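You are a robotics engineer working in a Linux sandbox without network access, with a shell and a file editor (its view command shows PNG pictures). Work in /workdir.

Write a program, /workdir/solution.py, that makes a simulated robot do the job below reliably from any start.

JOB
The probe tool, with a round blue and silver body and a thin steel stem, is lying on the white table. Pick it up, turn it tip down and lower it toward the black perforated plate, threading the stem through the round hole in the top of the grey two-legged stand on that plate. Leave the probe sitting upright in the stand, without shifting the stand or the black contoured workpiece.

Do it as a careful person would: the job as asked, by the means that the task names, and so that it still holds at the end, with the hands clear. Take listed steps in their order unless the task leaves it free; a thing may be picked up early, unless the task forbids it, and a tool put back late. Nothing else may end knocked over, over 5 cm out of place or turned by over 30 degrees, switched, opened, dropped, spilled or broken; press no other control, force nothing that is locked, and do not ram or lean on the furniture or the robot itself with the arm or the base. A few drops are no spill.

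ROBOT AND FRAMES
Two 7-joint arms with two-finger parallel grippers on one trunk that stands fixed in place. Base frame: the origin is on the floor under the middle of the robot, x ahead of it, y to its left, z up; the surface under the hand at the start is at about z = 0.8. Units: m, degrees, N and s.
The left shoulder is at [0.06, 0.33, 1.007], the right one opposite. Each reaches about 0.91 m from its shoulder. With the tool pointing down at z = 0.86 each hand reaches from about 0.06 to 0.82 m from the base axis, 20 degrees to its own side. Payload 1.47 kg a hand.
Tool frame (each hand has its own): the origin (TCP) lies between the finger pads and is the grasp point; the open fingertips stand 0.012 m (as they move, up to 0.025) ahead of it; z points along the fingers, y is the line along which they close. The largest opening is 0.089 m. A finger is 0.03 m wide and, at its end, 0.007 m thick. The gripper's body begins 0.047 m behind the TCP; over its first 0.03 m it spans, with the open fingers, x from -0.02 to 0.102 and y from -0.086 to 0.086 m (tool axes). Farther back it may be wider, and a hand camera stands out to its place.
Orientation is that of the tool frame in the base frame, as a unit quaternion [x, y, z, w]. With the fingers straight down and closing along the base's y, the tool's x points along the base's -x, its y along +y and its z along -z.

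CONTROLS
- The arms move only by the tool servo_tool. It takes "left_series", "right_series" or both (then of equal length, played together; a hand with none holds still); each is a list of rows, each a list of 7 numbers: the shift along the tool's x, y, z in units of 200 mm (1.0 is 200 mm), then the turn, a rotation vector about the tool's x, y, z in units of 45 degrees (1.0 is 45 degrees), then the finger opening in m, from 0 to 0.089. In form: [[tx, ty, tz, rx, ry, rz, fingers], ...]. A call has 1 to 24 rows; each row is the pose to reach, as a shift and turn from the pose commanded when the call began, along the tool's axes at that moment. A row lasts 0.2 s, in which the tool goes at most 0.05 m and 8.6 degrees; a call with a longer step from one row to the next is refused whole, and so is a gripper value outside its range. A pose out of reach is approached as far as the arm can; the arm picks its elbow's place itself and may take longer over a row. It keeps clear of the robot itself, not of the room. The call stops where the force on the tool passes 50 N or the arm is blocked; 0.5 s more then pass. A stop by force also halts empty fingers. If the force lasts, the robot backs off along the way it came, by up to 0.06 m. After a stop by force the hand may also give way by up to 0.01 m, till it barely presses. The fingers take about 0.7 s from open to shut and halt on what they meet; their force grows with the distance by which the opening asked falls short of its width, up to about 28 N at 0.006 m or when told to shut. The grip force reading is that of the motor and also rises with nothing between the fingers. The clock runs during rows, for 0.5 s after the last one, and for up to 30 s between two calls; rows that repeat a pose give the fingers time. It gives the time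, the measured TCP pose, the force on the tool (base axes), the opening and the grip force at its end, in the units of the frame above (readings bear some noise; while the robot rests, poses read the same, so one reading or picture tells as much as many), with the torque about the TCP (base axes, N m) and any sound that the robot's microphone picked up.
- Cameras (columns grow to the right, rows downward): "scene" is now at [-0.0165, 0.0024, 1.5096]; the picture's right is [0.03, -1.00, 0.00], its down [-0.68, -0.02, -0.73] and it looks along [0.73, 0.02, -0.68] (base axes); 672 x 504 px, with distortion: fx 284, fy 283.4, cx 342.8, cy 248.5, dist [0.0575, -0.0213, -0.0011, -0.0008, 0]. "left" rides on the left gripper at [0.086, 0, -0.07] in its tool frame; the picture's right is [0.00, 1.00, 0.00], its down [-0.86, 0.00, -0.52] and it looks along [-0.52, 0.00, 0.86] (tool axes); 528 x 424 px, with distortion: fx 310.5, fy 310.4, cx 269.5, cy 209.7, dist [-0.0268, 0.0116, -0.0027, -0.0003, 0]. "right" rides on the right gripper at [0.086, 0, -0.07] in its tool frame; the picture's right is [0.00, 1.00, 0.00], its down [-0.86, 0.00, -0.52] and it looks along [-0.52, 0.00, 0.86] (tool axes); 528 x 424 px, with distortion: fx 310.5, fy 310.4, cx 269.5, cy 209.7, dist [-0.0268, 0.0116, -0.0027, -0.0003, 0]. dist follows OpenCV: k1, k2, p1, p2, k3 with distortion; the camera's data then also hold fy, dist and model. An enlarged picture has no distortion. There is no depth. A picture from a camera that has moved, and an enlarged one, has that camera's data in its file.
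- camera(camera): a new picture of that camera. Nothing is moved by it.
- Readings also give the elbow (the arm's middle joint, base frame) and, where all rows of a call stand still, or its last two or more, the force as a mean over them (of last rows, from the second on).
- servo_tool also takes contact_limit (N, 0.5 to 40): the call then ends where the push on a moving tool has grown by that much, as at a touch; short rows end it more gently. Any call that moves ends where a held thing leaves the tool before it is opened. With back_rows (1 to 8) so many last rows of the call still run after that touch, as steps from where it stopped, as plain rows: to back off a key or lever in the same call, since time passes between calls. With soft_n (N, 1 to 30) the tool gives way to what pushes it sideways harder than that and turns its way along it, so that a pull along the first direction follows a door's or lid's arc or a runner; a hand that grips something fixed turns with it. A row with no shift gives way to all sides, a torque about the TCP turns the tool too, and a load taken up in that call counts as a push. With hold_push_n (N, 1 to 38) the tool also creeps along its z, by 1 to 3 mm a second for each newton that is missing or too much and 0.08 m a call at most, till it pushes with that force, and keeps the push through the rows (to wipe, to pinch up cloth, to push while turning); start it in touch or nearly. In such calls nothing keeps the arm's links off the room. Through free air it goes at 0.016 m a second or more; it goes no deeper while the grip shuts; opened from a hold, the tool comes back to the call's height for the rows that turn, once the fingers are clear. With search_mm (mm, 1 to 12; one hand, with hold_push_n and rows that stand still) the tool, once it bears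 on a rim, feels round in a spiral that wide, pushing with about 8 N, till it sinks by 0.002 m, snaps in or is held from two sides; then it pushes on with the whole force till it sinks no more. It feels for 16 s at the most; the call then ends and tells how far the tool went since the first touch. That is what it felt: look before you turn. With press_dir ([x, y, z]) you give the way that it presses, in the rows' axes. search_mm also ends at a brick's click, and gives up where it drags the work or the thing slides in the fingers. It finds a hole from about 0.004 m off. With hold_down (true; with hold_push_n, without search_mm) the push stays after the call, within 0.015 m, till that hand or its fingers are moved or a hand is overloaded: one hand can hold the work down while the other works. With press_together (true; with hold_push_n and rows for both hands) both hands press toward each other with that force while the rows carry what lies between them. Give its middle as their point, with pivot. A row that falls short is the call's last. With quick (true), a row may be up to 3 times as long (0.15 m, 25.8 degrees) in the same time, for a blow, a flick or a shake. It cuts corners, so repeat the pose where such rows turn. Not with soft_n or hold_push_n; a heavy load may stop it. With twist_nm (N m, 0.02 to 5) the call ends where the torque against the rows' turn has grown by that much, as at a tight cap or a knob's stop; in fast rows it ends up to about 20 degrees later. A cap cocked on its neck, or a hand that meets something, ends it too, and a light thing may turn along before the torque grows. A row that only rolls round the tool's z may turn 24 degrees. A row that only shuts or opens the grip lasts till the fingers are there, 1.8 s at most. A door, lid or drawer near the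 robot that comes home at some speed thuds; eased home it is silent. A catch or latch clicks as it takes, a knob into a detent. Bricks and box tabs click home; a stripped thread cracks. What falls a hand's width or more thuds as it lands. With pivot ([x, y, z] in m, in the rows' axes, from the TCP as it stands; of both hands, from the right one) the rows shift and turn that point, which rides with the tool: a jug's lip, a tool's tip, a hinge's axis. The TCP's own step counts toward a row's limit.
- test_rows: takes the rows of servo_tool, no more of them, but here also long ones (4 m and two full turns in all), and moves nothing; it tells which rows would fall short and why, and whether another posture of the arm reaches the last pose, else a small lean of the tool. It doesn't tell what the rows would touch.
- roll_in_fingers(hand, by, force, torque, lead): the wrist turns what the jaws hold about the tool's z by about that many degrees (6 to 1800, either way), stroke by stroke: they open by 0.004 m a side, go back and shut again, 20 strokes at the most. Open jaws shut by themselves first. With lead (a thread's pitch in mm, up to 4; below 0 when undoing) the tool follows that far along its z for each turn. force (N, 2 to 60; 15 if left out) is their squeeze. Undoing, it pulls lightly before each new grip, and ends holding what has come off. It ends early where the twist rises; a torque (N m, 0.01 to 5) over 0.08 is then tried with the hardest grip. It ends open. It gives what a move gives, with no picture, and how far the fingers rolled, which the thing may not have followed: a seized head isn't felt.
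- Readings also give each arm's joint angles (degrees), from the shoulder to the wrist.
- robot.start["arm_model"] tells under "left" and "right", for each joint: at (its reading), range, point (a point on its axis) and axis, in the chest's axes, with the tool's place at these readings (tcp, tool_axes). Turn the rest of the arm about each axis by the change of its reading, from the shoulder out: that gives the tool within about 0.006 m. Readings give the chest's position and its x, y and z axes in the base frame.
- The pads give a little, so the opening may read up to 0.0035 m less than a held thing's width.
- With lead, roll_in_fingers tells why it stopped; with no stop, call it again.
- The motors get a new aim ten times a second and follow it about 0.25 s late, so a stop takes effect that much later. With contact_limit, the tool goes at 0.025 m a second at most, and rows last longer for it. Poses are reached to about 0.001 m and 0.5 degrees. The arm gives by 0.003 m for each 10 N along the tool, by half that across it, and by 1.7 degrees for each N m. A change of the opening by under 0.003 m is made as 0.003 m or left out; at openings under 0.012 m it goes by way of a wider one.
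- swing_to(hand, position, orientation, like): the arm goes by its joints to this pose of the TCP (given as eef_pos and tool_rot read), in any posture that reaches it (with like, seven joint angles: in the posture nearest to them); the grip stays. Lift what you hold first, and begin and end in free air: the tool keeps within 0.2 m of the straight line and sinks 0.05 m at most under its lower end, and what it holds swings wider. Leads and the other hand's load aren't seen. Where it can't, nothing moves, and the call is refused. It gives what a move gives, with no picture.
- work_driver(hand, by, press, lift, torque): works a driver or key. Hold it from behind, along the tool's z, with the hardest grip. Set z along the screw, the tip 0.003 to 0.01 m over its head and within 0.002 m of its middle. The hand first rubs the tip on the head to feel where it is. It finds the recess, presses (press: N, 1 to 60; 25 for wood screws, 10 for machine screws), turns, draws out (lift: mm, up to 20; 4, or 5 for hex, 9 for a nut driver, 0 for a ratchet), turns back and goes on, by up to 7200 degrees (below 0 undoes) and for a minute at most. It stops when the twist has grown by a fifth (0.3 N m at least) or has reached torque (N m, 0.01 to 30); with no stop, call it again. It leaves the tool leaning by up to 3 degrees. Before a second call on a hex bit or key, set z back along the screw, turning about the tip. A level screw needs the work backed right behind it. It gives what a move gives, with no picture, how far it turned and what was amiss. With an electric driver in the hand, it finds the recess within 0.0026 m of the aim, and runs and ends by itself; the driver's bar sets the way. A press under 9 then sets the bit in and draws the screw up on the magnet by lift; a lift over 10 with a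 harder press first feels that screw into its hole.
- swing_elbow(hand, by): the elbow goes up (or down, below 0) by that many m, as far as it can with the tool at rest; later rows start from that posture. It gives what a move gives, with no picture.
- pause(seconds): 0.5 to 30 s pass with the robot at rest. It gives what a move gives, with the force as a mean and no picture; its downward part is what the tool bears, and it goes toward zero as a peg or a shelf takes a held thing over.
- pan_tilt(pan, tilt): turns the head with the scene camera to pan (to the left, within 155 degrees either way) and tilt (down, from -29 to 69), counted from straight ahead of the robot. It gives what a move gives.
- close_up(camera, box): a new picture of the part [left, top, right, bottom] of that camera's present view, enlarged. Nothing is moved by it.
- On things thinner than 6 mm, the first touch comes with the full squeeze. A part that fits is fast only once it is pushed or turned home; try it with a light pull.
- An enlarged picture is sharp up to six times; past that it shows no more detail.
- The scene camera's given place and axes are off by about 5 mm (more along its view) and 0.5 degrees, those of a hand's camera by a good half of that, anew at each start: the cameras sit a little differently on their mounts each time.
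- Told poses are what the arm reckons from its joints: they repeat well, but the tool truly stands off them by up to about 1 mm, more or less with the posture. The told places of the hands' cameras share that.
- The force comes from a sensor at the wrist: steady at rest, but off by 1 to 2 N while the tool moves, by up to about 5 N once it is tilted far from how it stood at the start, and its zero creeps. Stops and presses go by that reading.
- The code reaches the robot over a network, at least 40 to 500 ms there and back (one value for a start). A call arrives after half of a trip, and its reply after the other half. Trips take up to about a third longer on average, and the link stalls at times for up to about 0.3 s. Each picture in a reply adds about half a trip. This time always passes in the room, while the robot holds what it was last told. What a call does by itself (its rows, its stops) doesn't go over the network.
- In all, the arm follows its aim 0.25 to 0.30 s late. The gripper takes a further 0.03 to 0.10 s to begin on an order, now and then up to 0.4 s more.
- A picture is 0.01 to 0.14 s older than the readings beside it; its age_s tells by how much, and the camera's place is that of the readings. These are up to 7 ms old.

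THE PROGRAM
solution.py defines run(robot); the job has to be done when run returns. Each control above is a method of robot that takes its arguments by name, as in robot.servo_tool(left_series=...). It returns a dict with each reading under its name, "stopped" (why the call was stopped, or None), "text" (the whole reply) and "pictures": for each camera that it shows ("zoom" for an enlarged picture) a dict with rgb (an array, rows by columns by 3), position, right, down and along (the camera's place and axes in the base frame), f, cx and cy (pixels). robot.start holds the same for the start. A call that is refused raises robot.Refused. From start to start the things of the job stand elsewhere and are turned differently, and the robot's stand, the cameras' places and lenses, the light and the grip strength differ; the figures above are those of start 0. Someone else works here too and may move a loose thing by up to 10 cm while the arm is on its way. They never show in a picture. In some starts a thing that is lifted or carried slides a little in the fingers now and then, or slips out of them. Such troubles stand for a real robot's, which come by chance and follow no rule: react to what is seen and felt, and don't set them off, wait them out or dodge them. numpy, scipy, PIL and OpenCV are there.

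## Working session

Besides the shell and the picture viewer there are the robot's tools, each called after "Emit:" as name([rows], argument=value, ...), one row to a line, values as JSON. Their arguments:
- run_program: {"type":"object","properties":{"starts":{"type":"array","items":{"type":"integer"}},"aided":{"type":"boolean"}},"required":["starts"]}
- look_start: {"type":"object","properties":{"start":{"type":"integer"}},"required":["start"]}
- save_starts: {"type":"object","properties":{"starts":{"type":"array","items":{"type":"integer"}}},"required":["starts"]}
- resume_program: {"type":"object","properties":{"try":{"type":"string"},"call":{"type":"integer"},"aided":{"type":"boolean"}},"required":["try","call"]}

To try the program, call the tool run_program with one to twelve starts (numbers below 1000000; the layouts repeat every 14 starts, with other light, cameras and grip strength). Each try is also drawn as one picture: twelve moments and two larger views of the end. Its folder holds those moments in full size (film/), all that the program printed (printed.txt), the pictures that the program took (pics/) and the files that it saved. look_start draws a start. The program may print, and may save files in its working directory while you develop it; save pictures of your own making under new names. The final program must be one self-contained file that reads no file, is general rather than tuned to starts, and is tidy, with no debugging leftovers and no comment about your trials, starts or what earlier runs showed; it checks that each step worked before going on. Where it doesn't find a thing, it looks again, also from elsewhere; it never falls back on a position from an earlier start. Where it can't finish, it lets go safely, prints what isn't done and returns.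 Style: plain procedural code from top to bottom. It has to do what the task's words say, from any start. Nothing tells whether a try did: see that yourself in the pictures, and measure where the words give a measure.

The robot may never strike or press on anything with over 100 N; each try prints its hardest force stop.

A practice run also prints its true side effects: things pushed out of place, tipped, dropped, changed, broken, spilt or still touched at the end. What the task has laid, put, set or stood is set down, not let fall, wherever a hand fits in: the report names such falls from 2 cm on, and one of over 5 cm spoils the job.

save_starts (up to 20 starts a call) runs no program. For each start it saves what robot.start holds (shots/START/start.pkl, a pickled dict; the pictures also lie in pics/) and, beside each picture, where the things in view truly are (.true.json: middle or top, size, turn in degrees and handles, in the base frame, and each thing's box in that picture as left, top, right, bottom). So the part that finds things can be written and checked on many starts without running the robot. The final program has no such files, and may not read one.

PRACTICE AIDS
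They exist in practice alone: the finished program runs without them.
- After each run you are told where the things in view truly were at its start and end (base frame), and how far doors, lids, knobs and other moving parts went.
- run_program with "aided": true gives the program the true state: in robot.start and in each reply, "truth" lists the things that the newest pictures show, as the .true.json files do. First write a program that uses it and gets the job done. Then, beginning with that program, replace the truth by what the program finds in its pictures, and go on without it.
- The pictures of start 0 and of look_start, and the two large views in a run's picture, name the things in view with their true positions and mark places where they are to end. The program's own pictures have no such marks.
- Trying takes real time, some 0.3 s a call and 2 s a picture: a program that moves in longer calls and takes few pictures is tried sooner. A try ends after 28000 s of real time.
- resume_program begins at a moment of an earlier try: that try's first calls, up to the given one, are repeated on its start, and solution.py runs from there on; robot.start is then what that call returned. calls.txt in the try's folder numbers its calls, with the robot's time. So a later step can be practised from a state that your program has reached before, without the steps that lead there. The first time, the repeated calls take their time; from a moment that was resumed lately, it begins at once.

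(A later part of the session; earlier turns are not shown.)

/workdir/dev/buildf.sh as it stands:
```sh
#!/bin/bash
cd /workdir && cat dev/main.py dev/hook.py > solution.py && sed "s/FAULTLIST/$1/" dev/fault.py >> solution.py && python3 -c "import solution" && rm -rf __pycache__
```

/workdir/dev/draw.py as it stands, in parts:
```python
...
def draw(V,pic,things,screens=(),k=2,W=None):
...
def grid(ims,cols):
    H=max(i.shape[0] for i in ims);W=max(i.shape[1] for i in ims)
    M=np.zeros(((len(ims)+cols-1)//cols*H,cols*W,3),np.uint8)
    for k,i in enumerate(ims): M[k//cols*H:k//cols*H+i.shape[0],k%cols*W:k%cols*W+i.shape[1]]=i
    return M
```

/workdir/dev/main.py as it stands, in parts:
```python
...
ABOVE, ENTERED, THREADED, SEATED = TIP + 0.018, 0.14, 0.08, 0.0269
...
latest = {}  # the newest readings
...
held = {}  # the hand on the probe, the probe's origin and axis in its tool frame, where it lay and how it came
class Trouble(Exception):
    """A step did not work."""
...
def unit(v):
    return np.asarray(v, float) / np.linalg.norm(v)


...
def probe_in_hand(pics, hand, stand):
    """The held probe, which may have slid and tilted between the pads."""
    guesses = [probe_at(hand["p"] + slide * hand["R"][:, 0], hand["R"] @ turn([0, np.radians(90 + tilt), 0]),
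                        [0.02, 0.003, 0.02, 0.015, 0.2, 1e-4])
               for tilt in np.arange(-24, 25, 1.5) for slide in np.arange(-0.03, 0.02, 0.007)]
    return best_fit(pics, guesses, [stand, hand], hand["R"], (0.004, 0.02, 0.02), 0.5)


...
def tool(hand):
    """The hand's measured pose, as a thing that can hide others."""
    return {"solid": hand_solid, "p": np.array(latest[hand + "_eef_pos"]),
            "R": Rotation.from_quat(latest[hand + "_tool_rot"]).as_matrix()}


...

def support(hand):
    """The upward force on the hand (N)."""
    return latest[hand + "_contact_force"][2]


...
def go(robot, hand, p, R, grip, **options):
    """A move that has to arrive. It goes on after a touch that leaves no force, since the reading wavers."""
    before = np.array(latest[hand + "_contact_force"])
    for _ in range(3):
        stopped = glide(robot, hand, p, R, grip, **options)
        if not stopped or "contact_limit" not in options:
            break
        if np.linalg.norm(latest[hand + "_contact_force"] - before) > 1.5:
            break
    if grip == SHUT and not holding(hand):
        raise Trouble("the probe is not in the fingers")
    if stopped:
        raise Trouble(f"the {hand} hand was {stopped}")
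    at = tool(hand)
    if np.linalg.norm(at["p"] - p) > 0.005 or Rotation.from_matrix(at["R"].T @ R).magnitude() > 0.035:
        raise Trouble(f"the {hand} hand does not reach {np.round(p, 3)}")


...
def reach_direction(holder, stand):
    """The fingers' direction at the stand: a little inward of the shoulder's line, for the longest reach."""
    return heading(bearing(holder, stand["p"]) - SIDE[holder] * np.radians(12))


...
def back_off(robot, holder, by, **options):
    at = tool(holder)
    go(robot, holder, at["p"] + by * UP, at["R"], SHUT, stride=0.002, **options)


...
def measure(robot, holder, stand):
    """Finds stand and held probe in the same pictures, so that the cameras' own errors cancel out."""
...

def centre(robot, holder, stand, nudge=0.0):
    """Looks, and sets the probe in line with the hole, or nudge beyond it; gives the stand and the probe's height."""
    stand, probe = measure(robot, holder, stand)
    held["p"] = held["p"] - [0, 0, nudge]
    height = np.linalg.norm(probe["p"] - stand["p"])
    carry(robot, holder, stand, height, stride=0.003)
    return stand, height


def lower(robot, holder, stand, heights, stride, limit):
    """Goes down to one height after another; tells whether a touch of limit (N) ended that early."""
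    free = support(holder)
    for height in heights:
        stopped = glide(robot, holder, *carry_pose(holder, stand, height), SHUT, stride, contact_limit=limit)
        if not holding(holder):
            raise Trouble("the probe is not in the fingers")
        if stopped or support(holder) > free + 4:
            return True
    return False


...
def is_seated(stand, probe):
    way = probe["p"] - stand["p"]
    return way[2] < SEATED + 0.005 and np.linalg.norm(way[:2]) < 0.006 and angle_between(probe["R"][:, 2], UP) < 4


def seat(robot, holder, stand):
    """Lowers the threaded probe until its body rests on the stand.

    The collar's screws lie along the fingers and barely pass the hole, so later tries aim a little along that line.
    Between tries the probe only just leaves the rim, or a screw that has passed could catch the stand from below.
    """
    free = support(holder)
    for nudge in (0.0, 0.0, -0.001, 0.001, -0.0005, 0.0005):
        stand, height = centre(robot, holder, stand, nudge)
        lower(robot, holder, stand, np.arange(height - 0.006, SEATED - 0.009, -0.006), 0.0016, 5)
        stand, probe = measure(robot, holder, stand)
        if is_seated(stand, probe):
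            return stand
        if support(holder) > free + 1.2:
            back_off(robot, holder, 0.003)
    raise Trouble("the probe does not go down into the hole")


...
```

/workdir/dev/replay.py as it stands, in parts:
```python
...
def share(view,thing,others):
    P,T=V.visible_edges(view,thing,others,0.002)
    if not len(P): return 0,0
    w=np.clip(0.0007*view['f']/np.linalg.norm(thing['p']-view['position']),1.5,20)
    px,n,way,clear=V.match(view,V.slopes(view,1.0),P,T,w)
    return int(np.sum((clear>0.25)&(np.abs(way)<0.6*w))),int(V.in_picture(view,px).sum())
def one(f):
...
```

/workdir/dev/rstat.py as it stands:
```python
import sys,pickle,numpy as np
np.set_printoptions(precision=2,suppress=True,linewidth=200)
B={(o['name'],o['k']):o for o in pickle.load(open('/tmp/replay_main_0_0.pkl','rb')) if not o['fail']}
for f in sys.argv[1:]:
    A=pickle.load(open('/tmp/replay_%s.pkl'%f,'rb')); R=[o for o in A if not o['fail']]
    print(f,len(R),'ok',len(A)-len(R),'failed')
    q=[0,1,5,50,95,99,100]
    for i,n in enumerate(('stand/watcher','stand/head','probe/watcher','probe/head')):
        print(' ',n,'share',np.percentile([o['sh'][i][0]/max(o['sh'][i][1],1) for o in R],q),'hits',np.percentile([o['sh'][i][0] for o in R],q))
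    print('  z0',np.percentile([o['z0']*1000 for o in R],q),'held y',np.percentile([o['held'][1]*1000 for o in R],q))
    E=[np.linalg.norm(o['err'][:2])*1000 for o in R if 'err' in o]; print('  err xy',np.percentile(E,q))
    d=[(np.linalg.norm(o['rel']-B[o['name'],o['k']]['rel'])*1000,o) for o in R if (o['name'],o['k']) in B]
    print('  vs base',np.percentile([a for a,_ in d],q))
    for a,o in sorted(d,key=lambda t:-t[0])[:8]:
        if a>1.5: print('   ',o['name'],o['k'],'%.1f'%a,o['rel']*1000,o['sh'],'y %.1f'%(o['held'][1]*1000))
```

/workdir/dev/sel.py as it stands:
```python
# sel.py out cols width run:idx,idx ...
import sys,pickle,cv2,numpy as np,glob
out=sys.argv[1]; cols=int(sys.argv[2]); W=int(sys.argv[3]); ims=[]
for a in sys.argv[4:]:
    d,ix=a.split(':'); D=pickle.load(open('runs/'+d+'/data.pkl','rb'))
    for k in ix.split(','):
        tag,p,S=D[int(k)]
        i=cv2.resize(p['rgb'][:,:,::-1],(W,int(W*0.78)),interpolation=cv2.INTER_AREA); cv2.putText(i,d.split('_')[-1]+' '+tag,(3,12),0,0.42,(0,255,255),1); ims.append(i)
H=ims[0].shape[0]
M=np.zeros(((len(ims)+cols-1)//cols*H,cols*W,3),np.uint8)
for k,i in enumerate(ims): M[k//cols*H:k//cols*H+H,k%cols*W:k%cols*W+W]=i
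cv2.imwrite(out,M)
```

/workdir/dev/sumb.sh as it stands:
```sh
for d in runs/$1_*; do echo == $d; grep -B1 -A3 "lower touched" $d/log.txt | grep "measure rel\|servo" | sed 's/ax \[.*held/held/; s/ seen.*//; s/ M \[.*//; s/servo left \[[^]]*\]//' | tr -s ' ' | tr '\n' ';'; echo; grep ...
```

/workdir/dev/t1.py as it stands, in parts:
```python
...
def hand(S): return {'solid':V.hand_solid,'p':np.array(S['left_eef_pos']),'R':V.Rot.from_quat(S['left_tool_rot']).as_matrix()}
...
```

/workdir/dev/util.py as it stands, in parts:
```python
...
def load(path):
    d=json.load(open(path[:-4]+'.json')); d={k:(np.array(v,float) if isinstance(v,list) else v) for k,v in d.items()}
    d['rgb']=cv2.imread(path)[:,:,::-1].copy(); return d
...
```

```bash
cd /workdir; export OMP_NUM_THREADS=1 OPENBLAS_NUM_THREADS=1; python3 - <<'E'
s=open('dev/main.py').read()
def rep(old,new):
    global s
    assert s.count(old)==1,old
    s=s.replace(old,new)
rep('''def centre(robot, holder, stand, nudge=0.0):
    """Looks, and sets the probe in line with the hole, or nudge beyond it; gives the stand and the probe's height."""
    stand, probe = measure(robot, holder, stand)
    held["p"] = held["p"] - [0, 0, nudge]
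''','''def centre(robot, holder, stand, nudge=(0.0, 0.0, 0.0)):
    """Looks, and sets the probe in line with the hole, plus nudge; gives the stand and the probe's height over it."""
    stand, probe = measure(robot, holder, stand)
    held["p"] = held["p"] - nudge @ tool(holder)["R"]
''')
a=s.index("    The collar's screws lie along"); b=s.index('    raise Trouble("the probe does not go down')
s=s[:a]+'''    The collar's screws lie along the fingers and barely pass the hole. After a touch the aim gives way to a sideways
    push, or else tries a little along that line. The probe is lifted only just off the rim, since a screw that has
    passed would catch the stand from below.
    """
    free, nudge = force(holder), np.zeros(3)
    for next_try in (0.0, -0.001, 0.001, -0.0005, 0.0005, 0.0):
        stand, height = centre(robot, holder, stand, nudge)
        lower(robot, holder, stand, np.arange(height - 0.006, SEATED - 0.009, -0.006), 0.0016, 5)
        stand, probe = measure(robot, holder, stand)
        if is_seated(stand, probe):
            return stand
        push = force(holder) - free
        if np.linalg.norm(push[:2]) > 2:
            nudge = nudge + 0.001 * unit(push * [1, 1, 0])
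        else:
            nudge = next_try * reach_direction(holder, stand)
        if push[2] > 1.2:
            back_off(robot, holder, 0.003)
'''+s[b:]
rep('''def support(hand):
    """The upward force on the hand (N)."""
    return latest[hand + "_contact_force"][2]
''','''def force(hand):
    return np.array(latest[hand + "_contact_force"])
''')
rep('''    free = support(holder)
''','''    free = force(holder)
''')
rep('''        if stopped or support(holder) > free + 4:''','''        if stopped or force(holder)[2] > free[2] + 4:''')
rep('''    before = np.array(latest[hand + "_contact_force"])
''','''    before = force(hand)
''')
rep('''np.linalg.norm(latest[hand + "_contact_force"] - before) > 1.5''','''np.linalg.norm(force(hand) - before) > 1.5''')
open('dev/main.py','w').write(s)
E
bash dev/buildf.sh '[("bias",None,[0.0015,-0.0007]),("bias",None,[-0.0015,0.0007])]'
```

```text
(no output)
```

Emit:
run_program(starts=[27,40,3,64,5,13,26,12], aided=true)

```text
start 27: the program ran to its end; ended at 127 s after 78 calls; force stops 0; side effects: none; picture: runs/038_start27/film.png
truly, at the start (base frame, m): probe tool middle [0.391, -0.05, 0.832], turned -90.0 degrees; probe stand middle [0.904, 0.091, 0.898], turned -167.0 degrees; black contour workpiece middle [0.87, 0.27, 0.836], turned -89.0 degrees; probe power button middle [0.466, -0.05, 0.865], slid to -0.0 (shut 0.0, open 0.002); probe roller middle [0.305, -0.05, 0.832], turned to -0.0 degrees (shut 0.0, open 360.0)
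truly, at the end (base frame, m): probe tool middle [0.903, 0.09, 0.931], turned -119.0 degrees; probe stand middle [0.903, 0.091, 0.898], turned -167.0 degrees; black contour workpiece middle [0.87, 0.27, 0.836], turned -89.0 degrees
truly, parts that move: probe power button slides from 0 (shut) to 2 (open) mm: -0 at the start, -0 to -0 on the way, -0 at the end; probe roller turns from 0 (shut) to 360 (open) degrees: -0 at the start, -0.5 to -0 on the way, -0.5 at the end

start 40: the program ran to its end; ended at 107 s after 58 calls; force stops 0; side effects: none; picture: runs/038_start40/film.png
truly, at the start (base frame, m): probe tool middle [0.391, -0.05, 0.832], turned -90.0 degrees; probe stand middle [0.912, 0.083, 0.898], turned -174.0 degrees; black contour workpiece middle [0.87, 0.27, 0.836], turned -89.0 degrees
truly, at the end (base frame, m): probe tool middle [0.91, 0.083, 0.931], turned -119.0 degrees; probe stand middle [0.91, 0.083, 0.898], turned -174.0 degrees; black contour workpiece middle [0.87, 0.27, 0.836], turned -89.0 degrees
truly, parts that move: probe power button slides from 0 (shut) to 2 (open) mm: -0 at the start, -0 to -0 on the way, -0 at the end; probe roller turns from 0 (shut) to 360 (open) degrees: -0 at the start, -0.1 to 0.1 on the way, 0.1 at the end

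start 3: the program ran to its end; ended at 129 s after 77 calls; force stops 0; side effects: none; picture: runs/038_start3/film.png
truly, at the start (base frame, m): probe tool middle [0.391, -0.05, 0.832], turned -90.0 degrees; probe stand middle [0.852, 0.086, 0.898], turned 78.0 degrees; black contour workpiece middle [0.87, 0.27, 0.836], turned -89.0 degrees
truly, at the end (base frame, m): probe tool middle [0.85, 0.086, 0.931], turned -119.0 degrees; probe stand middle [0.851, 0.086, 0.898], turned 78.0 degrees; black contour workpiece middle [0.87, 0.27, 0.836], turned -89.0 degrees
truly, parts that move: probe power button slides from 0 (shut) to 2 (open) mm: -0 at the start, -0 to -0 on the way, -0 at the end; probe roller turns from 0 (shut) to 360 (open) degrees: -0 at the start, -0 to 0.5 on the way, 0.4 at the end

start 64: the program ran to its end; ended at 110 s after 72 calls; force stops 0; side effects: none; picture: runs/038_start64/film.png
truly, at the start (base frame, m): probe tool middle [0.392, 0.0, 0.832], turned -90.0 degrees; probe stand middle [0.883, 0.134, 0.898], turned 28.0 degrees; black contour workpiece middle [0.87, 0.32, 0.836], turned -89.0 degrees; probe power button middle [0.466, 0.0, 0.865], slid to -0.0 (shut 0.0, open 0.002); probe roller middle [0.305, 0.0, 0.832], turned to -0.0 degrees (shut 0.0, open 360.0)
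truly, at the end (base frame, m): probe tool middle [0.884, 0.134, 0.931], turned -115.0 degrees; probe stand middle [0.884, 0.133, 0.898], turned 28.0 degrees; black contour workpiece middle [0.87, 0.32, 0.836], turned -89.0 degrees
truly, parts that move: probe power button slides from 0 (shut) to 2 (open) mm: -0 at the start, -0 to -0 on the way, -0 at the end; probe roller turns from 0 (shut) to 360 (open) degrees: -0 at the start, -0.2 to -0 on the way, -0.2 at the end

start 5: the program ran to its end; ended at 114 s after 58 calls; force stops 0; side effects: none; picture: runs/038_start5/film.png
truly, at the start (base frame, m): probe tool middle [0.392, -0.05, 0.832], turned -90.0 degrees; probe stand middle [0.847, 0.084, 0.898], turned 12.0 degrees; black contour workpiece middle [0.87, 0.27, 0.836], turned -89.0 degrees; probe power button middle [0.466, -0.05, 0.865], slid to -0.0 (shut 0.0, open 0.002); probe roller middle [0.305, -0.05, 0.832], turned to -0.0 degrees (shut 0.0, open 360.0)
truly, at the end (base frame, m): probe tool middle [0.848, 0.084, 0.931], turned -120.0 degrees; probe stand middle [0.848, 0.083, 0.898], turned 12.0 degrees; black contour workpiece middle [0.87, 0.27, 0.836], turned -89.0 degrees
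truly, parts that move: probe power button slides from 0 (shut) to 2 (open) mm: -0 at the start, -0 to -0 on the way, -0 at the end; probe roller turns from 0 (shut) to 360 (open) degrees: -0 at the start, -0 to 0.1 on the way, 0.1 at the end

start 13: the program ran to its end; ended at 123 s after 80 calls; force stops 0; side effects: none; picture: runs/038_start13/film.png
truly, at the start (base frame, m): probe tool middle [0.391, -0.05, 0.832], turned -90.0 degrees; probe stand middle [0.904, 0.091, 0.898], turned -167.0 degrees; black contour workpiece middle [0.87, 0.27, 0.836], turned -89.0 degrees; probe power button middle [0.466, -0.05, 0.865], slid to -0.0 (shut 0.0, open 0.002); probe roller middle [0.305, -0.05, 0.832], turned to -0.0 degrees (shut 0.0, open 360.0)
truly, at the end (base frame, m): probe tool middle [0.903, 0.092, 0.931], turned -118.0 degrees; probe stand middle [0.904, 0.091, 0.898], turned -167.0 degrees; black contour workpiece middle [0.87, 0.27, 0.836], turned -89.0 degrees
truly, parts that move: probe power button slides from 0 (shut) to 2 (open) mm: -0 at the start, -0 to -0 on the way, -0 at the end; probe roller turns from 0 (shut) to 360 (open) degrees: -0 at the start, -0.6 to -0 on the way, -0.6 at the end

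start 26: the program ran to its end; ended at 98 s after 63 calls; force stops 0; side effects: none; picture: runs/038_start26/film.png
truly, at the start (base frame, m): probe tool middle [0.391, -0.05, 0.832], turned -90.0 degrees; probe stand middle [0.912, 0.083, 0.898], turned -174.0 degrees; black contour workpiece middle [0.87, 0.27, 0.836], turned -89.0 degrees; probe power button middle [0.466, -0.05, 0.865], slid to -0.0 (shut 0.0, open 0.002)
truly, at the end (base frame, m): probe tool middle [0.913, 0.084, 0.931], turned -118.0 degrees; probe stand middle [0.913, 0.083, 0.898], turned -174.0 degrees; black contour workpiece middle [0.87, 0.27, 0.836], turned -89.0 degrees
truly, parts that move: probe power button slides from 0 (shut) to 2 (open) mm: -0 at the start, -0 to -0 on the way, -0 at the end; probe roller turns from 0 (shut) to 360 (open) degrees: -0 at the start, -0.1 to -0 on the way, -0 at the end

start 12: the program ran to its end; ended at 124 s after 72 calls; force stops 0; side effects: none; picture: runs/038_start12/film.png
truly, at the start (base frame, m): probe tool middle [0.391, -0.05, 0.832], turned -90.0 degrees; probe stand middle [0.912, 0.083, 0.898], turned -174.0 degrees; black contour workpiece middle [0.87, 0.27, 0.836], turned -89.0 degrees; probe power button middle [0.466, -0.05, 0.865], slid to -0.0 (shut 0.0, open 0.002); probe roller middle [0.305, -0.05, 0.832], turned to -0.0 degrees (shut 0.0, open 360.0)
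truly, at the end (base frame, m): probe tool middle [0.913, 0.083, 0.931], turned -118.0 degrees; probe stand middle [0.913, 0.083, 0.898], turned -174.0 degrees; black contour workpiece middle [0.87, 0.27, 0.836], turned -89.0 degrees
truly, parts that move: probe power button slides from 0 (shut) to 2 (open) mm: -0 at the start, -0 to -0 on the way, -0 at the end; probe roller turns from 0 (shut) to 360 (open) degrees: -0 at the start, -0.4 to -0 on the way, -0.2 at the end
```

```bash
cd /workdir; cp dev/main.py solution.py; bash dev/sumb.sh 038 | sed 's/held \[[^]]*\] \[[^]]*\]//g'
```

```text
== runs/038_start12
 75.6 F [ 0.2 0. -2.5]; 77.2 measure rel [ 1.2 -0.5 57.2] ; 84.8 F [-1.7 0.1 -1.8]; 86.8 measure rel [ 0.9 -0.9 57.3] ; 102.5 F [ 0.5 0.2 -2.9]; 104.7 measure rel [-0. -0.1 26.6] ;
 117.0 PRINT Done: the probe sits upright in the stand.
== runs/038_start13
 69.3 F [ 0.3 1.6 -1.8]; 70.7 measure rel [-1.3 0.5 58. ] ; 77.5 F [ 0.8 0.6 -1.7]; 79.3 measure rel [-1.4 1.6 58. ] ; 86.2 F [ 0.4 0.8 -2. ]; 88.2 measure rel [-2.4 1.4 58.4] ; 103.9 F [ 3.4 1.2 -4.5]; 105.6 measure rel [-0.5 0.6 26.6] ;
 116.9 PRINT Done: the probe sits upright in the stand.
== runs/038_start26
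 70.3 F [-2.9 -0.2 -4.1]; 71.6 measure rel [ 0.1 -1.7 36.3] ; 78.5 F [-0.5 -0.2 -2.6]; 80.6 measure rel [-0. 0.7 26.7] ;
  91.7 PRINT Done: the probe sits upright in the stand.
== runs/038_start27
 70.4 F [ 0.6 -0.4 -5.9]; 72.0 measure rel [-1.4 1.1 57.5] ; 78.2 F [ 2.2 -0.6 -4.1]; 79.6 measure rel [-1.7 0.3 58.2] ; 87.4 F [ 0.7 -0.6 -3.7]; 89.4 measure rel [-1.5 1.6 58. ] ; 105.4 F [ 3.9 -0.2 -5.6]; 107.3 measure rel [-0. -0.5 26.6] ;
 119.5 PRINT Done: the probe sits upright in the stand.
== runs/038_start3
 71.8 F [ 1.1 -0.2 -3. ]; 73.9 measure rel [-1.1 0.7 51. ] ; 83.8 F [ 1.3 -0.3 -0.9]; 85.3 measure rel [-1.7 0.8 39.3] ; 93.1 F [ 0.8 -0.5 -1.1]; 95.0 measure rel [-2.4 0.3 39.3] ;
 121.6 PRINT Done: the probe sits upright in the stand.
== runs/038_start40
 85.5 F [ 3.9 -2.9 -1.7]; 86.9 measure rel [ 0.6 1.2 26.3] ;
  99.4 PRINT Done: the probe sits upright in the stand.
== runs/038_start5
 89.6 F [-0.7 -0.4 -1.6]; 91.4 measure rel [ 0.3 0.2 26.3] ;
 106.1 PRINT Done: the probe sits upright in the stand.
== runs/038_start64
 69.8 F [ 0.4 -1. -2.5]; 71.5 measure rel [ 1.5 -1.2 38.2] ; 78.4 F [ 0.1 -0.4 -2.4]; 80.3 measure rel [ 1.5 0.3 38.1] ; 90.0 F [-0.2 0.5 -4.4]; 91.5 measure rel [ 0.3 0.2 26.4] ;
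 103.3 PRINT Done: the probe sits upright in the stand.
```

```bash
cd /workdir; export OMP_NUM_THREADS=1 OPENBLAS_NUM_THREADS=1; awk 'length>120{print FILENAME": "FNR}' dev/main.py; python3 dev/replay.py main 1.5 2 012 013 017 018 019 021 023 025 027 029; python3 dev/rstat.py main_1.5_2
```

```text
88 runs 342 measures
main_1.5_2 342 ok 0 failed
  stand/watcher share [0.69 0.74 0.77 0.85 0.94 0.95 0.96] hits [140.   166.41 189.   361.   417.95 428.59 443.  ]
  stand/head share [0.75 0.8  0.83 0.92 0.98 1.   1.  ] hits [ 50.    53.41  63.   332.   408.95 417.59 422.  ]
  probe/watcher share [0.65 0.67 0.71 0.8  0.85 0.87 0.88] hits [124.   139.82 148.   179.5  212.   229.59 235.  ]
  probe/head share [0.43 0.67 0.74 0.87 0.91 0.94 0.97] hits [ 49.    62.28  80.05 130.   146.95 154.59 162.  ]
  z0 [975.54 976.01 977.04 980.18 983.71 984.98 985.05] held y [-10.88 -10.28  -9.13   0.37   9.36  14.94  17.1 ]
  err xy [0.02 0.1  0.34 1.22 2.18 2.64 3.18]
  vs base [0.   0.01 0.01 0.07 0.96 1.56 1.89]
    021_start34 8 1.9 [-116.02   62.37  195.53] [(384, 471), (388, 418), (183, 222), (131, 147)] y -5.7
    025_start36 8 1.8 [-120.26   56.39  189.16] [(390, 452), (399, 445), (204, 245), (127, 142)] y -2.6
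    025_start29 8 1.7 [-113.31   57.38  189.35] [(423, 455), (391, 430), (193, 249), (125, 142)] y -10.3
    018_start81234 8 1.6 [-111.16   61.18  192.72] [(393, 472), (406, 444), (173, 222), (124, 143)] y 4.6
    017_start55 14 1.6 [ 0.59  1.87 46.38] [(320, 355), (65, 72), (148, 224), (49, 113)] y -0.9
    013_start48 8 1.5 [-113.78   52.58  190.48] [(383, 472), (385, 430), (174, 224), (143, 163)] y 10.6
```

```bash
cd /workdir; export OMP_NUM_THREADS=1 OPENBLAS_NUM_THREADS=1; sed -n '/thread done/,/seat done/p' runs/017_start55/log.txt | grep -v "  pic" | cut -c1-140; python3 - <<'E'
import pickle,numpy as np
np.set_printoptions(precision=1,suppress=True,linewidth=200)
for f in ('0_0','1.0_1','1.5_2'):
  for o in pickle.load(open('/tmp/replay_main_%s.pkl'%f,'rb')):
    if o['name']=='017_start55' and o['k']>=12: print(f,o['k'],o['rel']*1000,o['held']*1000,o['ax']*100,o['sh'],np.round(o['seen'],2)*100)
E
python3 dev/sel.py /tmp/m.png 2 640 017_start55:14,15
```

```text
  65.9 thread done
  65.9 measure rel [-0.6  0.4 79.8] ax [ 0.1 -0.2] held [-2.  -0.2  5.1] [ 0.1 -4.2] seen 0.86 0.81
  70.7   servo left [ 900.4   92.4 1057.7] F [-1.   0.1 -4. ] M [-1.  3.  5.] w 0.0632 
  72.3   servo left [ 899.3   92.2 1051. ] F [-1.2  0.  -3.7] M [2. 7. 8.] w 0.0632 
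  74.2   servo left [ 900.7   92.5 1044.2] F [-1.  -0.1 -3.9] M [1. 5. 7.] w 0.0632 
  75.9   servo left [ 900.2   92.3 1039.1] F [ 0.   0.4 -3.6] M [3. 0. 6.] w 0.0632 
  77.6   servo left [ 900.9   91.9 1032. ] F [-0.8  0.1 -3.9] M [1. 5. 6.] w 0.0632 
  79.5   servo left [ 900.6   93.4 1029.7] F [ 0.5  0.  -4.1] M [ 4. -2.  9.] w 0.0632 stopped in row 4 (left hand): the force on the tool c
  81.2 lower_until_touch done
  81.2 measure rel [-0.1  0.6 46.7] ax [-0.2  0. ] held [-1.8 -0.1  5.2] [ 0.3 -4.5] seen 0.90 0.74
  86.0 measure rel [ 0.2  0.  52.6] ax [-0.  -0.3] held [-2.6 -0.8  6.5] [ 0.5 -4.5] seen 0.86 0.67
  90.3   servo left [ 900.3   93.5 1030.3] F [ 2.6  1.1 -3.2] M [  5. -15.   4.] w 0.0632 
  92.1   servo left [ 900.    92.  1023.2] F [-1.   0.  -3.5] M [3. 9. 7.] w 0.0632 
  93.8   servo left [ 900.6   93.2 1018.8] F [-1.3  0.4 -4.3] M [-3. -1.  3.] w 0.0632 
  95.5   servo left [ 900.8   93.  1011.8] F [-1.7  0.  -3.6] M [1. 7. 6.] w 0.0632 
  97.4   servo left [ 900.7   92.2 1009.9] F [-1.6 -0.6 -1.4] M [3. 4. 6.] w 0.0632 stopped in row 4 (left hand): the force on the tool chan
  99.4 lower_until_touch done
  99.4 measure rel [ 0.3 -0.5 26.7] ax [-0.1 -0. ] held [-2.5 -1.1  5.6] [ 0.3 -4.6] seen 0.93 0.77
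  99.4 seat done
0_0 12 [-0.6  0.4 79.8] [-1.4 -0.2  5.1] [  0.1  -0.2 100. ] [(352, 427), (171, 184), (195, 249), (86, 99)] [86. 81.]
0_0 14 [-0.1  0.5 46.7] [-0.8 -0.1  5. ] [ -0.3   0.  100. ] [(318, 357), (65, 69), (168, 229), (88, 111)] [90. 75.]
0_0 16 [ 0.6  0.7 52.4] [-0.9 -1.1  6.8] [ -0.5  -1.4 100. ] [(322, 377), (75, 80), (150, 230), (71, 120)] [87. 62.]
0_0 18 [ 0.3 -0.5 26.7] [-0.8 -0.8  5.8] [ -0.2  -0.  100. ] [(217, 234), (55, 60), (195, 243), (88, 116)] [93. 79.]
1.0_1 12 [-0.6  0.4 79.8] [-0.3  2.   6.2] [  0.   -0.2 100. ] [(353, 427), (175, 188), (195, 250), (93, 108)] [86. 80.]
1.0_1 14 [-0.2  0.5 46.7] [0.3 2.1 6. ] [ -0.3  -0.  100. ] [(320, 359), (63, 67), (166, 230), (93, 116)] [90. 75.]
1.0_1 16 [ 0.1 -0.  52.6] [-0.2  1.8  7.4] [ -0.1  -0.2 100. ] [(322, 374), (78, 84), (162, 232), (90, 117)] [87. 72.]
1.0_1 18 [ 0.3 -0.5 26.7] [0.1 1.3 6.7] [ -0.2  -0.  100. ] [(220, 236), (55, 60), (195, 245), (89, 116)] [93. 79.]
1.5_2 12 [-0.6  0.4 79.8] [-2.6  0.5 -0.4] [  0.1  -0.2 100. ] [(352, 427), (191, 205), (187, 240), (81, 94)] [83. 79.]
1.5_2 14 [ 0.6  1.9 46.4] [-1.5 -0.9  0.4] [ -0.7  -1.5 100. ] [(320, 355), (65, 72), (148, 224), (49, 113)] [89. 47.]
1.5_2 16 [ 0.1  0.  52.6] [-2.4  0.1  1.3] [ -0.1  -0.2 100. ] [(323, 376), (89, 97), (160, 228), (73, 101)] [86. 71.]
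1.5_2 18 [ 0.3 -0.5 26.7] [-2.1 -0.3  0.3] [ -0.1  -0.  100. ] [(210, 225), (60, 65), (189, 239), (73, 103)] [93. 73.]
```

View /tmp/m.png

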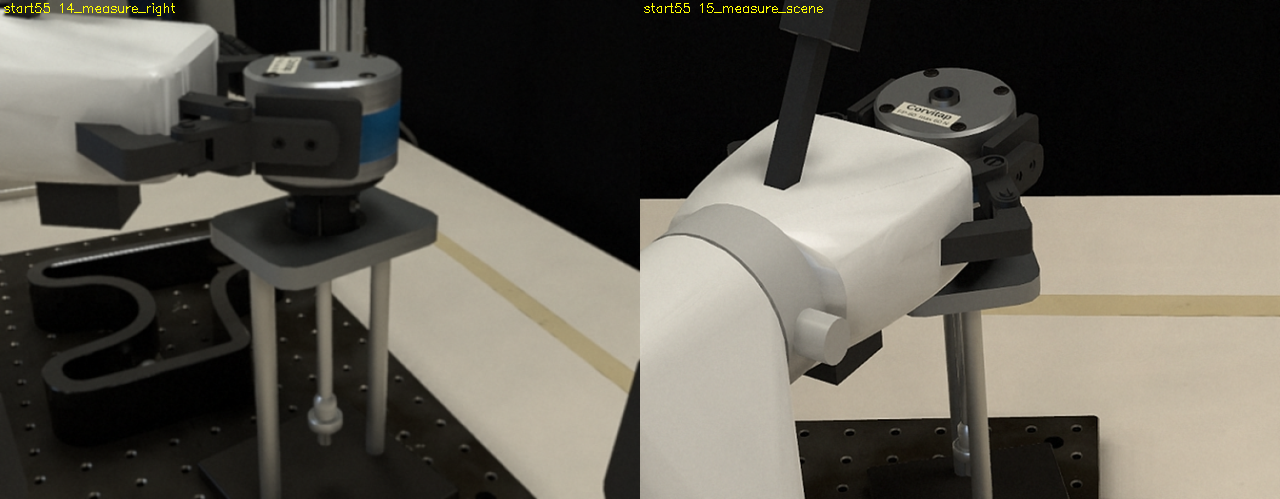

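```bash
cd /workdir; export OMP_NUM_THREADS=1 OPENBLAS_NUM_THREADS=1; sed 's/\[0.02, 0.003, 0.02, 0.015, 0.2, 1e-4\]/[0.02, 0.003, 0.02, 0.002, 0.2, 1e-4]/' dev/main.py > dev/tight.py; diff dev/main.py dev/tight.py; R="017_start55 038_start27 038_start13 038_start12 038_start26 037_start40 037_start27 037_start5 036_start64"; for m in main tight; do for s in 3 4; do python3 dev/replay.py $m 1.0 $s $R; done; done
```

```text
365c365
<                         [0.02, 0.003, 0.02, 0.015, 0.2, 1e-4])
---
>                         [0.02, 0.003, 0.02, 0.002, 0.2, 1e-4])
10 runs 90 measures
FAIL 038_start13 16 retry wanted
10 runs 90 measures
FAIL 038_start26 10 retry wanted
10 runs 90 measures
FAIL 038_start13 16 retry wanted
10 runs 90 measures
FAIL 038_start26 10 retry wanted
```

```bash
cd /workdir; python3 - <<'E'
import pickle,numpy as np
np.set_printoptions(precision=2,suppress=True,linewidth=200)
L={(m,s):{(o['name'],o['k']):o for o in pickle.load(open('/tmp/replay_%s_1.0_%d.pkl'%(m,s),'rb')) if not o['fail']} for m in ('main','tight') for s in (3,4)}
K=sorted(set.intersection(*[set(v) for v in L.values()])); K=[k for k in K if L['main',3][k]['rel'][2]<0.1]
q=[50,90,97,100]
for m in ('main','tight'):
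    c=lambda o:(o['rel']-0.047*o['ax'])[:2]*1000
    d=[np.linalg.norm(c(L[m,3][k])-c(L[m,4][k])) for k in K]
    sh=[min(a/b for a,b in L[m,s][k]['sh']) for k in K for s in (3,4)]
    e=[np.linalg.norm(L[m,s][k]['err'][:2])*1000 for k in K for s in (3,4) if 'err' in L[m,s][k]]
    print(m,len(K),'collar spread',np.percentile(d,q),'min share',np.percentile(sh,[0,3,10,50]),'err',np.percentile(e,q))
print('between',np.percentile([np.linalg.norm(c(L['main',s][k])-c(L['tight',s][k])) for k in K for s in (3,4)],q))
E
```

```text
main 69 collar spread [0.02 0.06 0.45 1.39] min share [0.43 0.69 0.71 0.79] err [1.18 1.88 2.35 2.89]
tight 69 collar spread [0.02 0.04 0.07 0.11] min share [0.42 0.68 0.7  0.79] err [1.18 1.86 2.33 2.93]
between [0.03 0.13 1.11 1.46]
```

```bash
cd /workdir; export OMP_NUM_THREADS=1 OPENBLAS_NUM_THREADS=1; python3 - <<'E'
import pickle,numpy as np
np.set_printoptions(precision=1,suppress=True,linewidth=200)
for m in ('main','tight'):
  for s in (3,4):
    for o in pickle.load(open('/tmp/replay_%s_1.0_%d.pkl'%(m,s),'rb')):
        if not o['fail'] and (min(a/b for a,b in o['sh'])<0.6 or (o['name'],o['k']) in (('038_start13',16),('038_start26',10))): print(m,s,o['name'],o['k'],o['rel']*1000,o['ax'][:2]*100,o['held']*1000,o['sh'],o.get('err',np.zeros(1))*1000)
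E
cat > /tmp/dbg.py <<'E'
import sys; name,seed,kk=sys.argv[1:4]
sys.argv=['x','tight','1.0',seed]; sys.path.insert(0,'dev')
import replay as R, numpy as np, cv2
from draw import *
V=R.V; _fit=V.fit; _pih=V.probe_in_hand; n=[8]; ims=[]
def pih(pics,hand,stand):
    if n[0]==int(kk):
        def fit(p,t,s=()):
            o=_fit(p,t,s); b=o[0]
            print('  start',(t[0]['p']-hand['p'])@hand['R']*1000,t[0]['R'][:,2]@hand['R']*100,'->',(b['p']-hand['p'])@hand['R']*1000,b['R'][:,2]@hand['R']*100,'%.2f'%b['seen'],b['hits'],[R.share(v,b,[stand,hand]) for v in b['views']])
            ims.append([draw(V,v,[b],[stand,hand],k=1) for v in b['views']])
            return o
        V.fit=fit; print('last',V.held['p']*1000,V.held['axis']*100)
    o=_pih(pics,hand,stand); V.fit=_fit; n[0]+=2
    return o
V.probe_in_hand=pih
R.one('runs/%s/data.pkl'%name)
cv2.imwrite('/tmp/d_%s.png'%name,grid(ims[0],2))
E
python3 /tmp/dbg.py 038_start13 3 16; python3 /tmp/dbg.py 038_start26 4 10; python3 -c "
import cv2,numpy as np
cv2.imwrite('/tmp/m.png',np.vstack([cv2.imread('/tmp/d_038_start%d.png'%k) for k in (13,26)]))"
```

```text
main 3 037_start5 14 [ 0.8 -1.3 55.6] [1. 0.] [6.8 4.1 5.4] [(310, 365), (47, 67), (197, 250), (60, 139)] [-1.1 -0.3 -1.4]
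main 3 038_start26 10 [-16.1   9.8 193.5] [-9.5  5. ] [4.2 4.  3.7] [(397, 474), (380, 417), (133, 205), (148, 165)] [ 1.7 -0.5  0. ]
main 4 038_start13 16 [-1.3 -0.  60. ] [-0.3  0.2] [-1.9 -0.9  9.1] [(323, 385), (136, 147), (200, 241), (74, 96)] [ 1.5 -0.9 -0. ]
tight 3 037_start5 14 [ 0.9 -1.1 55.6] [1.1 0.2] [6.5 4.2 5.7] [(312, 366), (48, 68), (195, 241), (59, 139)] [-1.  -0.1 -1.4]
tight 3 038_start26 10 [-16.    9.8 193.5] [-9.4  5. ] [4.1 4.1 3.8] [(397, 474), (380, 417), (133, 205), (148, 165)] [ 1.8 -0.5  0. ]
tight 4 037_start5 14 [ 1.  -1.  55.6] [1.1 0.2] [ 4.3 -1.7  5. ] [(309, 364), (52, 65), (199, 235), (55, 126)] [-0.9 -0.  -1.4]
tight 4 037_start5 16 [ 1.4 -0.9 56.8] [0.7 0.3] [ 5.5 -1.6  4.5] [(312, 362), (50, 63), (191, 238), (60, 132)] [ 1.4  0.1 -0.2]
tight 4 037_start5 18 [ 1.3 -0.3 57. ] [-0.6 -0. ] [ 1.3 -1.9  4.1] [(331, 369), (48, 58), (181, 234), (60, 122)] [ 1.2 -0.3  0. ]
tight 4 038_start13 16 [-1.3 -0.  60. ] [-0.2  0.3] [-2.1 -0.7  9.2] [(325, 385), (136, 148), (199, 240), (75, 96)] [ 1.5 -0.9 -0. ]
last [-4.3 -0.9  8. ] [ 99.3   0.1 -12.1]
  start [-4.8 -4.2  8.4] [ 99.5  -0.  -10.5] -> [-4.4 -2.1  7.5] [ 99.3   0.1 -11.8] 0.47 228.0 [(193, 235), (40, 93)]
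  start [-4.8 -5.6  8.4] [ 99.5  -0.  -10.5] -> [-4.4 -2.6  7.6] [ 99.3   0.1 -11.8] 0.45 227.0 [(192, 236), (39, 94)]
  start [-4.8 -4.2  9.8] [99.7 -0.  -7.8] -> [-4.3 -2.1  7.6] [ 99.3   0.1 -11.8] 0.47 231.0 [(192, 236), (37, 92)]
last [4.1 5.  4.5] [100.    0.2  -2.7]
  start [3.6 1.4 7. ] [100.   -0.   -2.6] -> [4.1 3.  5.5] [100.    0.   -2.6] 0.34 210.0 [(62, 206), (146, 164)]
  start [3.6 1.4 4.2] [99.9 -0.  -5.2] -> [5.9 2.1 4.8] [99.9 -0.  -3.3] 0.41 231.0 [(81, 205), (152, 169)]
  start [2.2 1.4 7. ] [100.   -0.   -2.6] -> [4.1 3.  5.5] [100.    0.   -2.6] 0.35 211.0 [(63, 206), (146, 164)]
```

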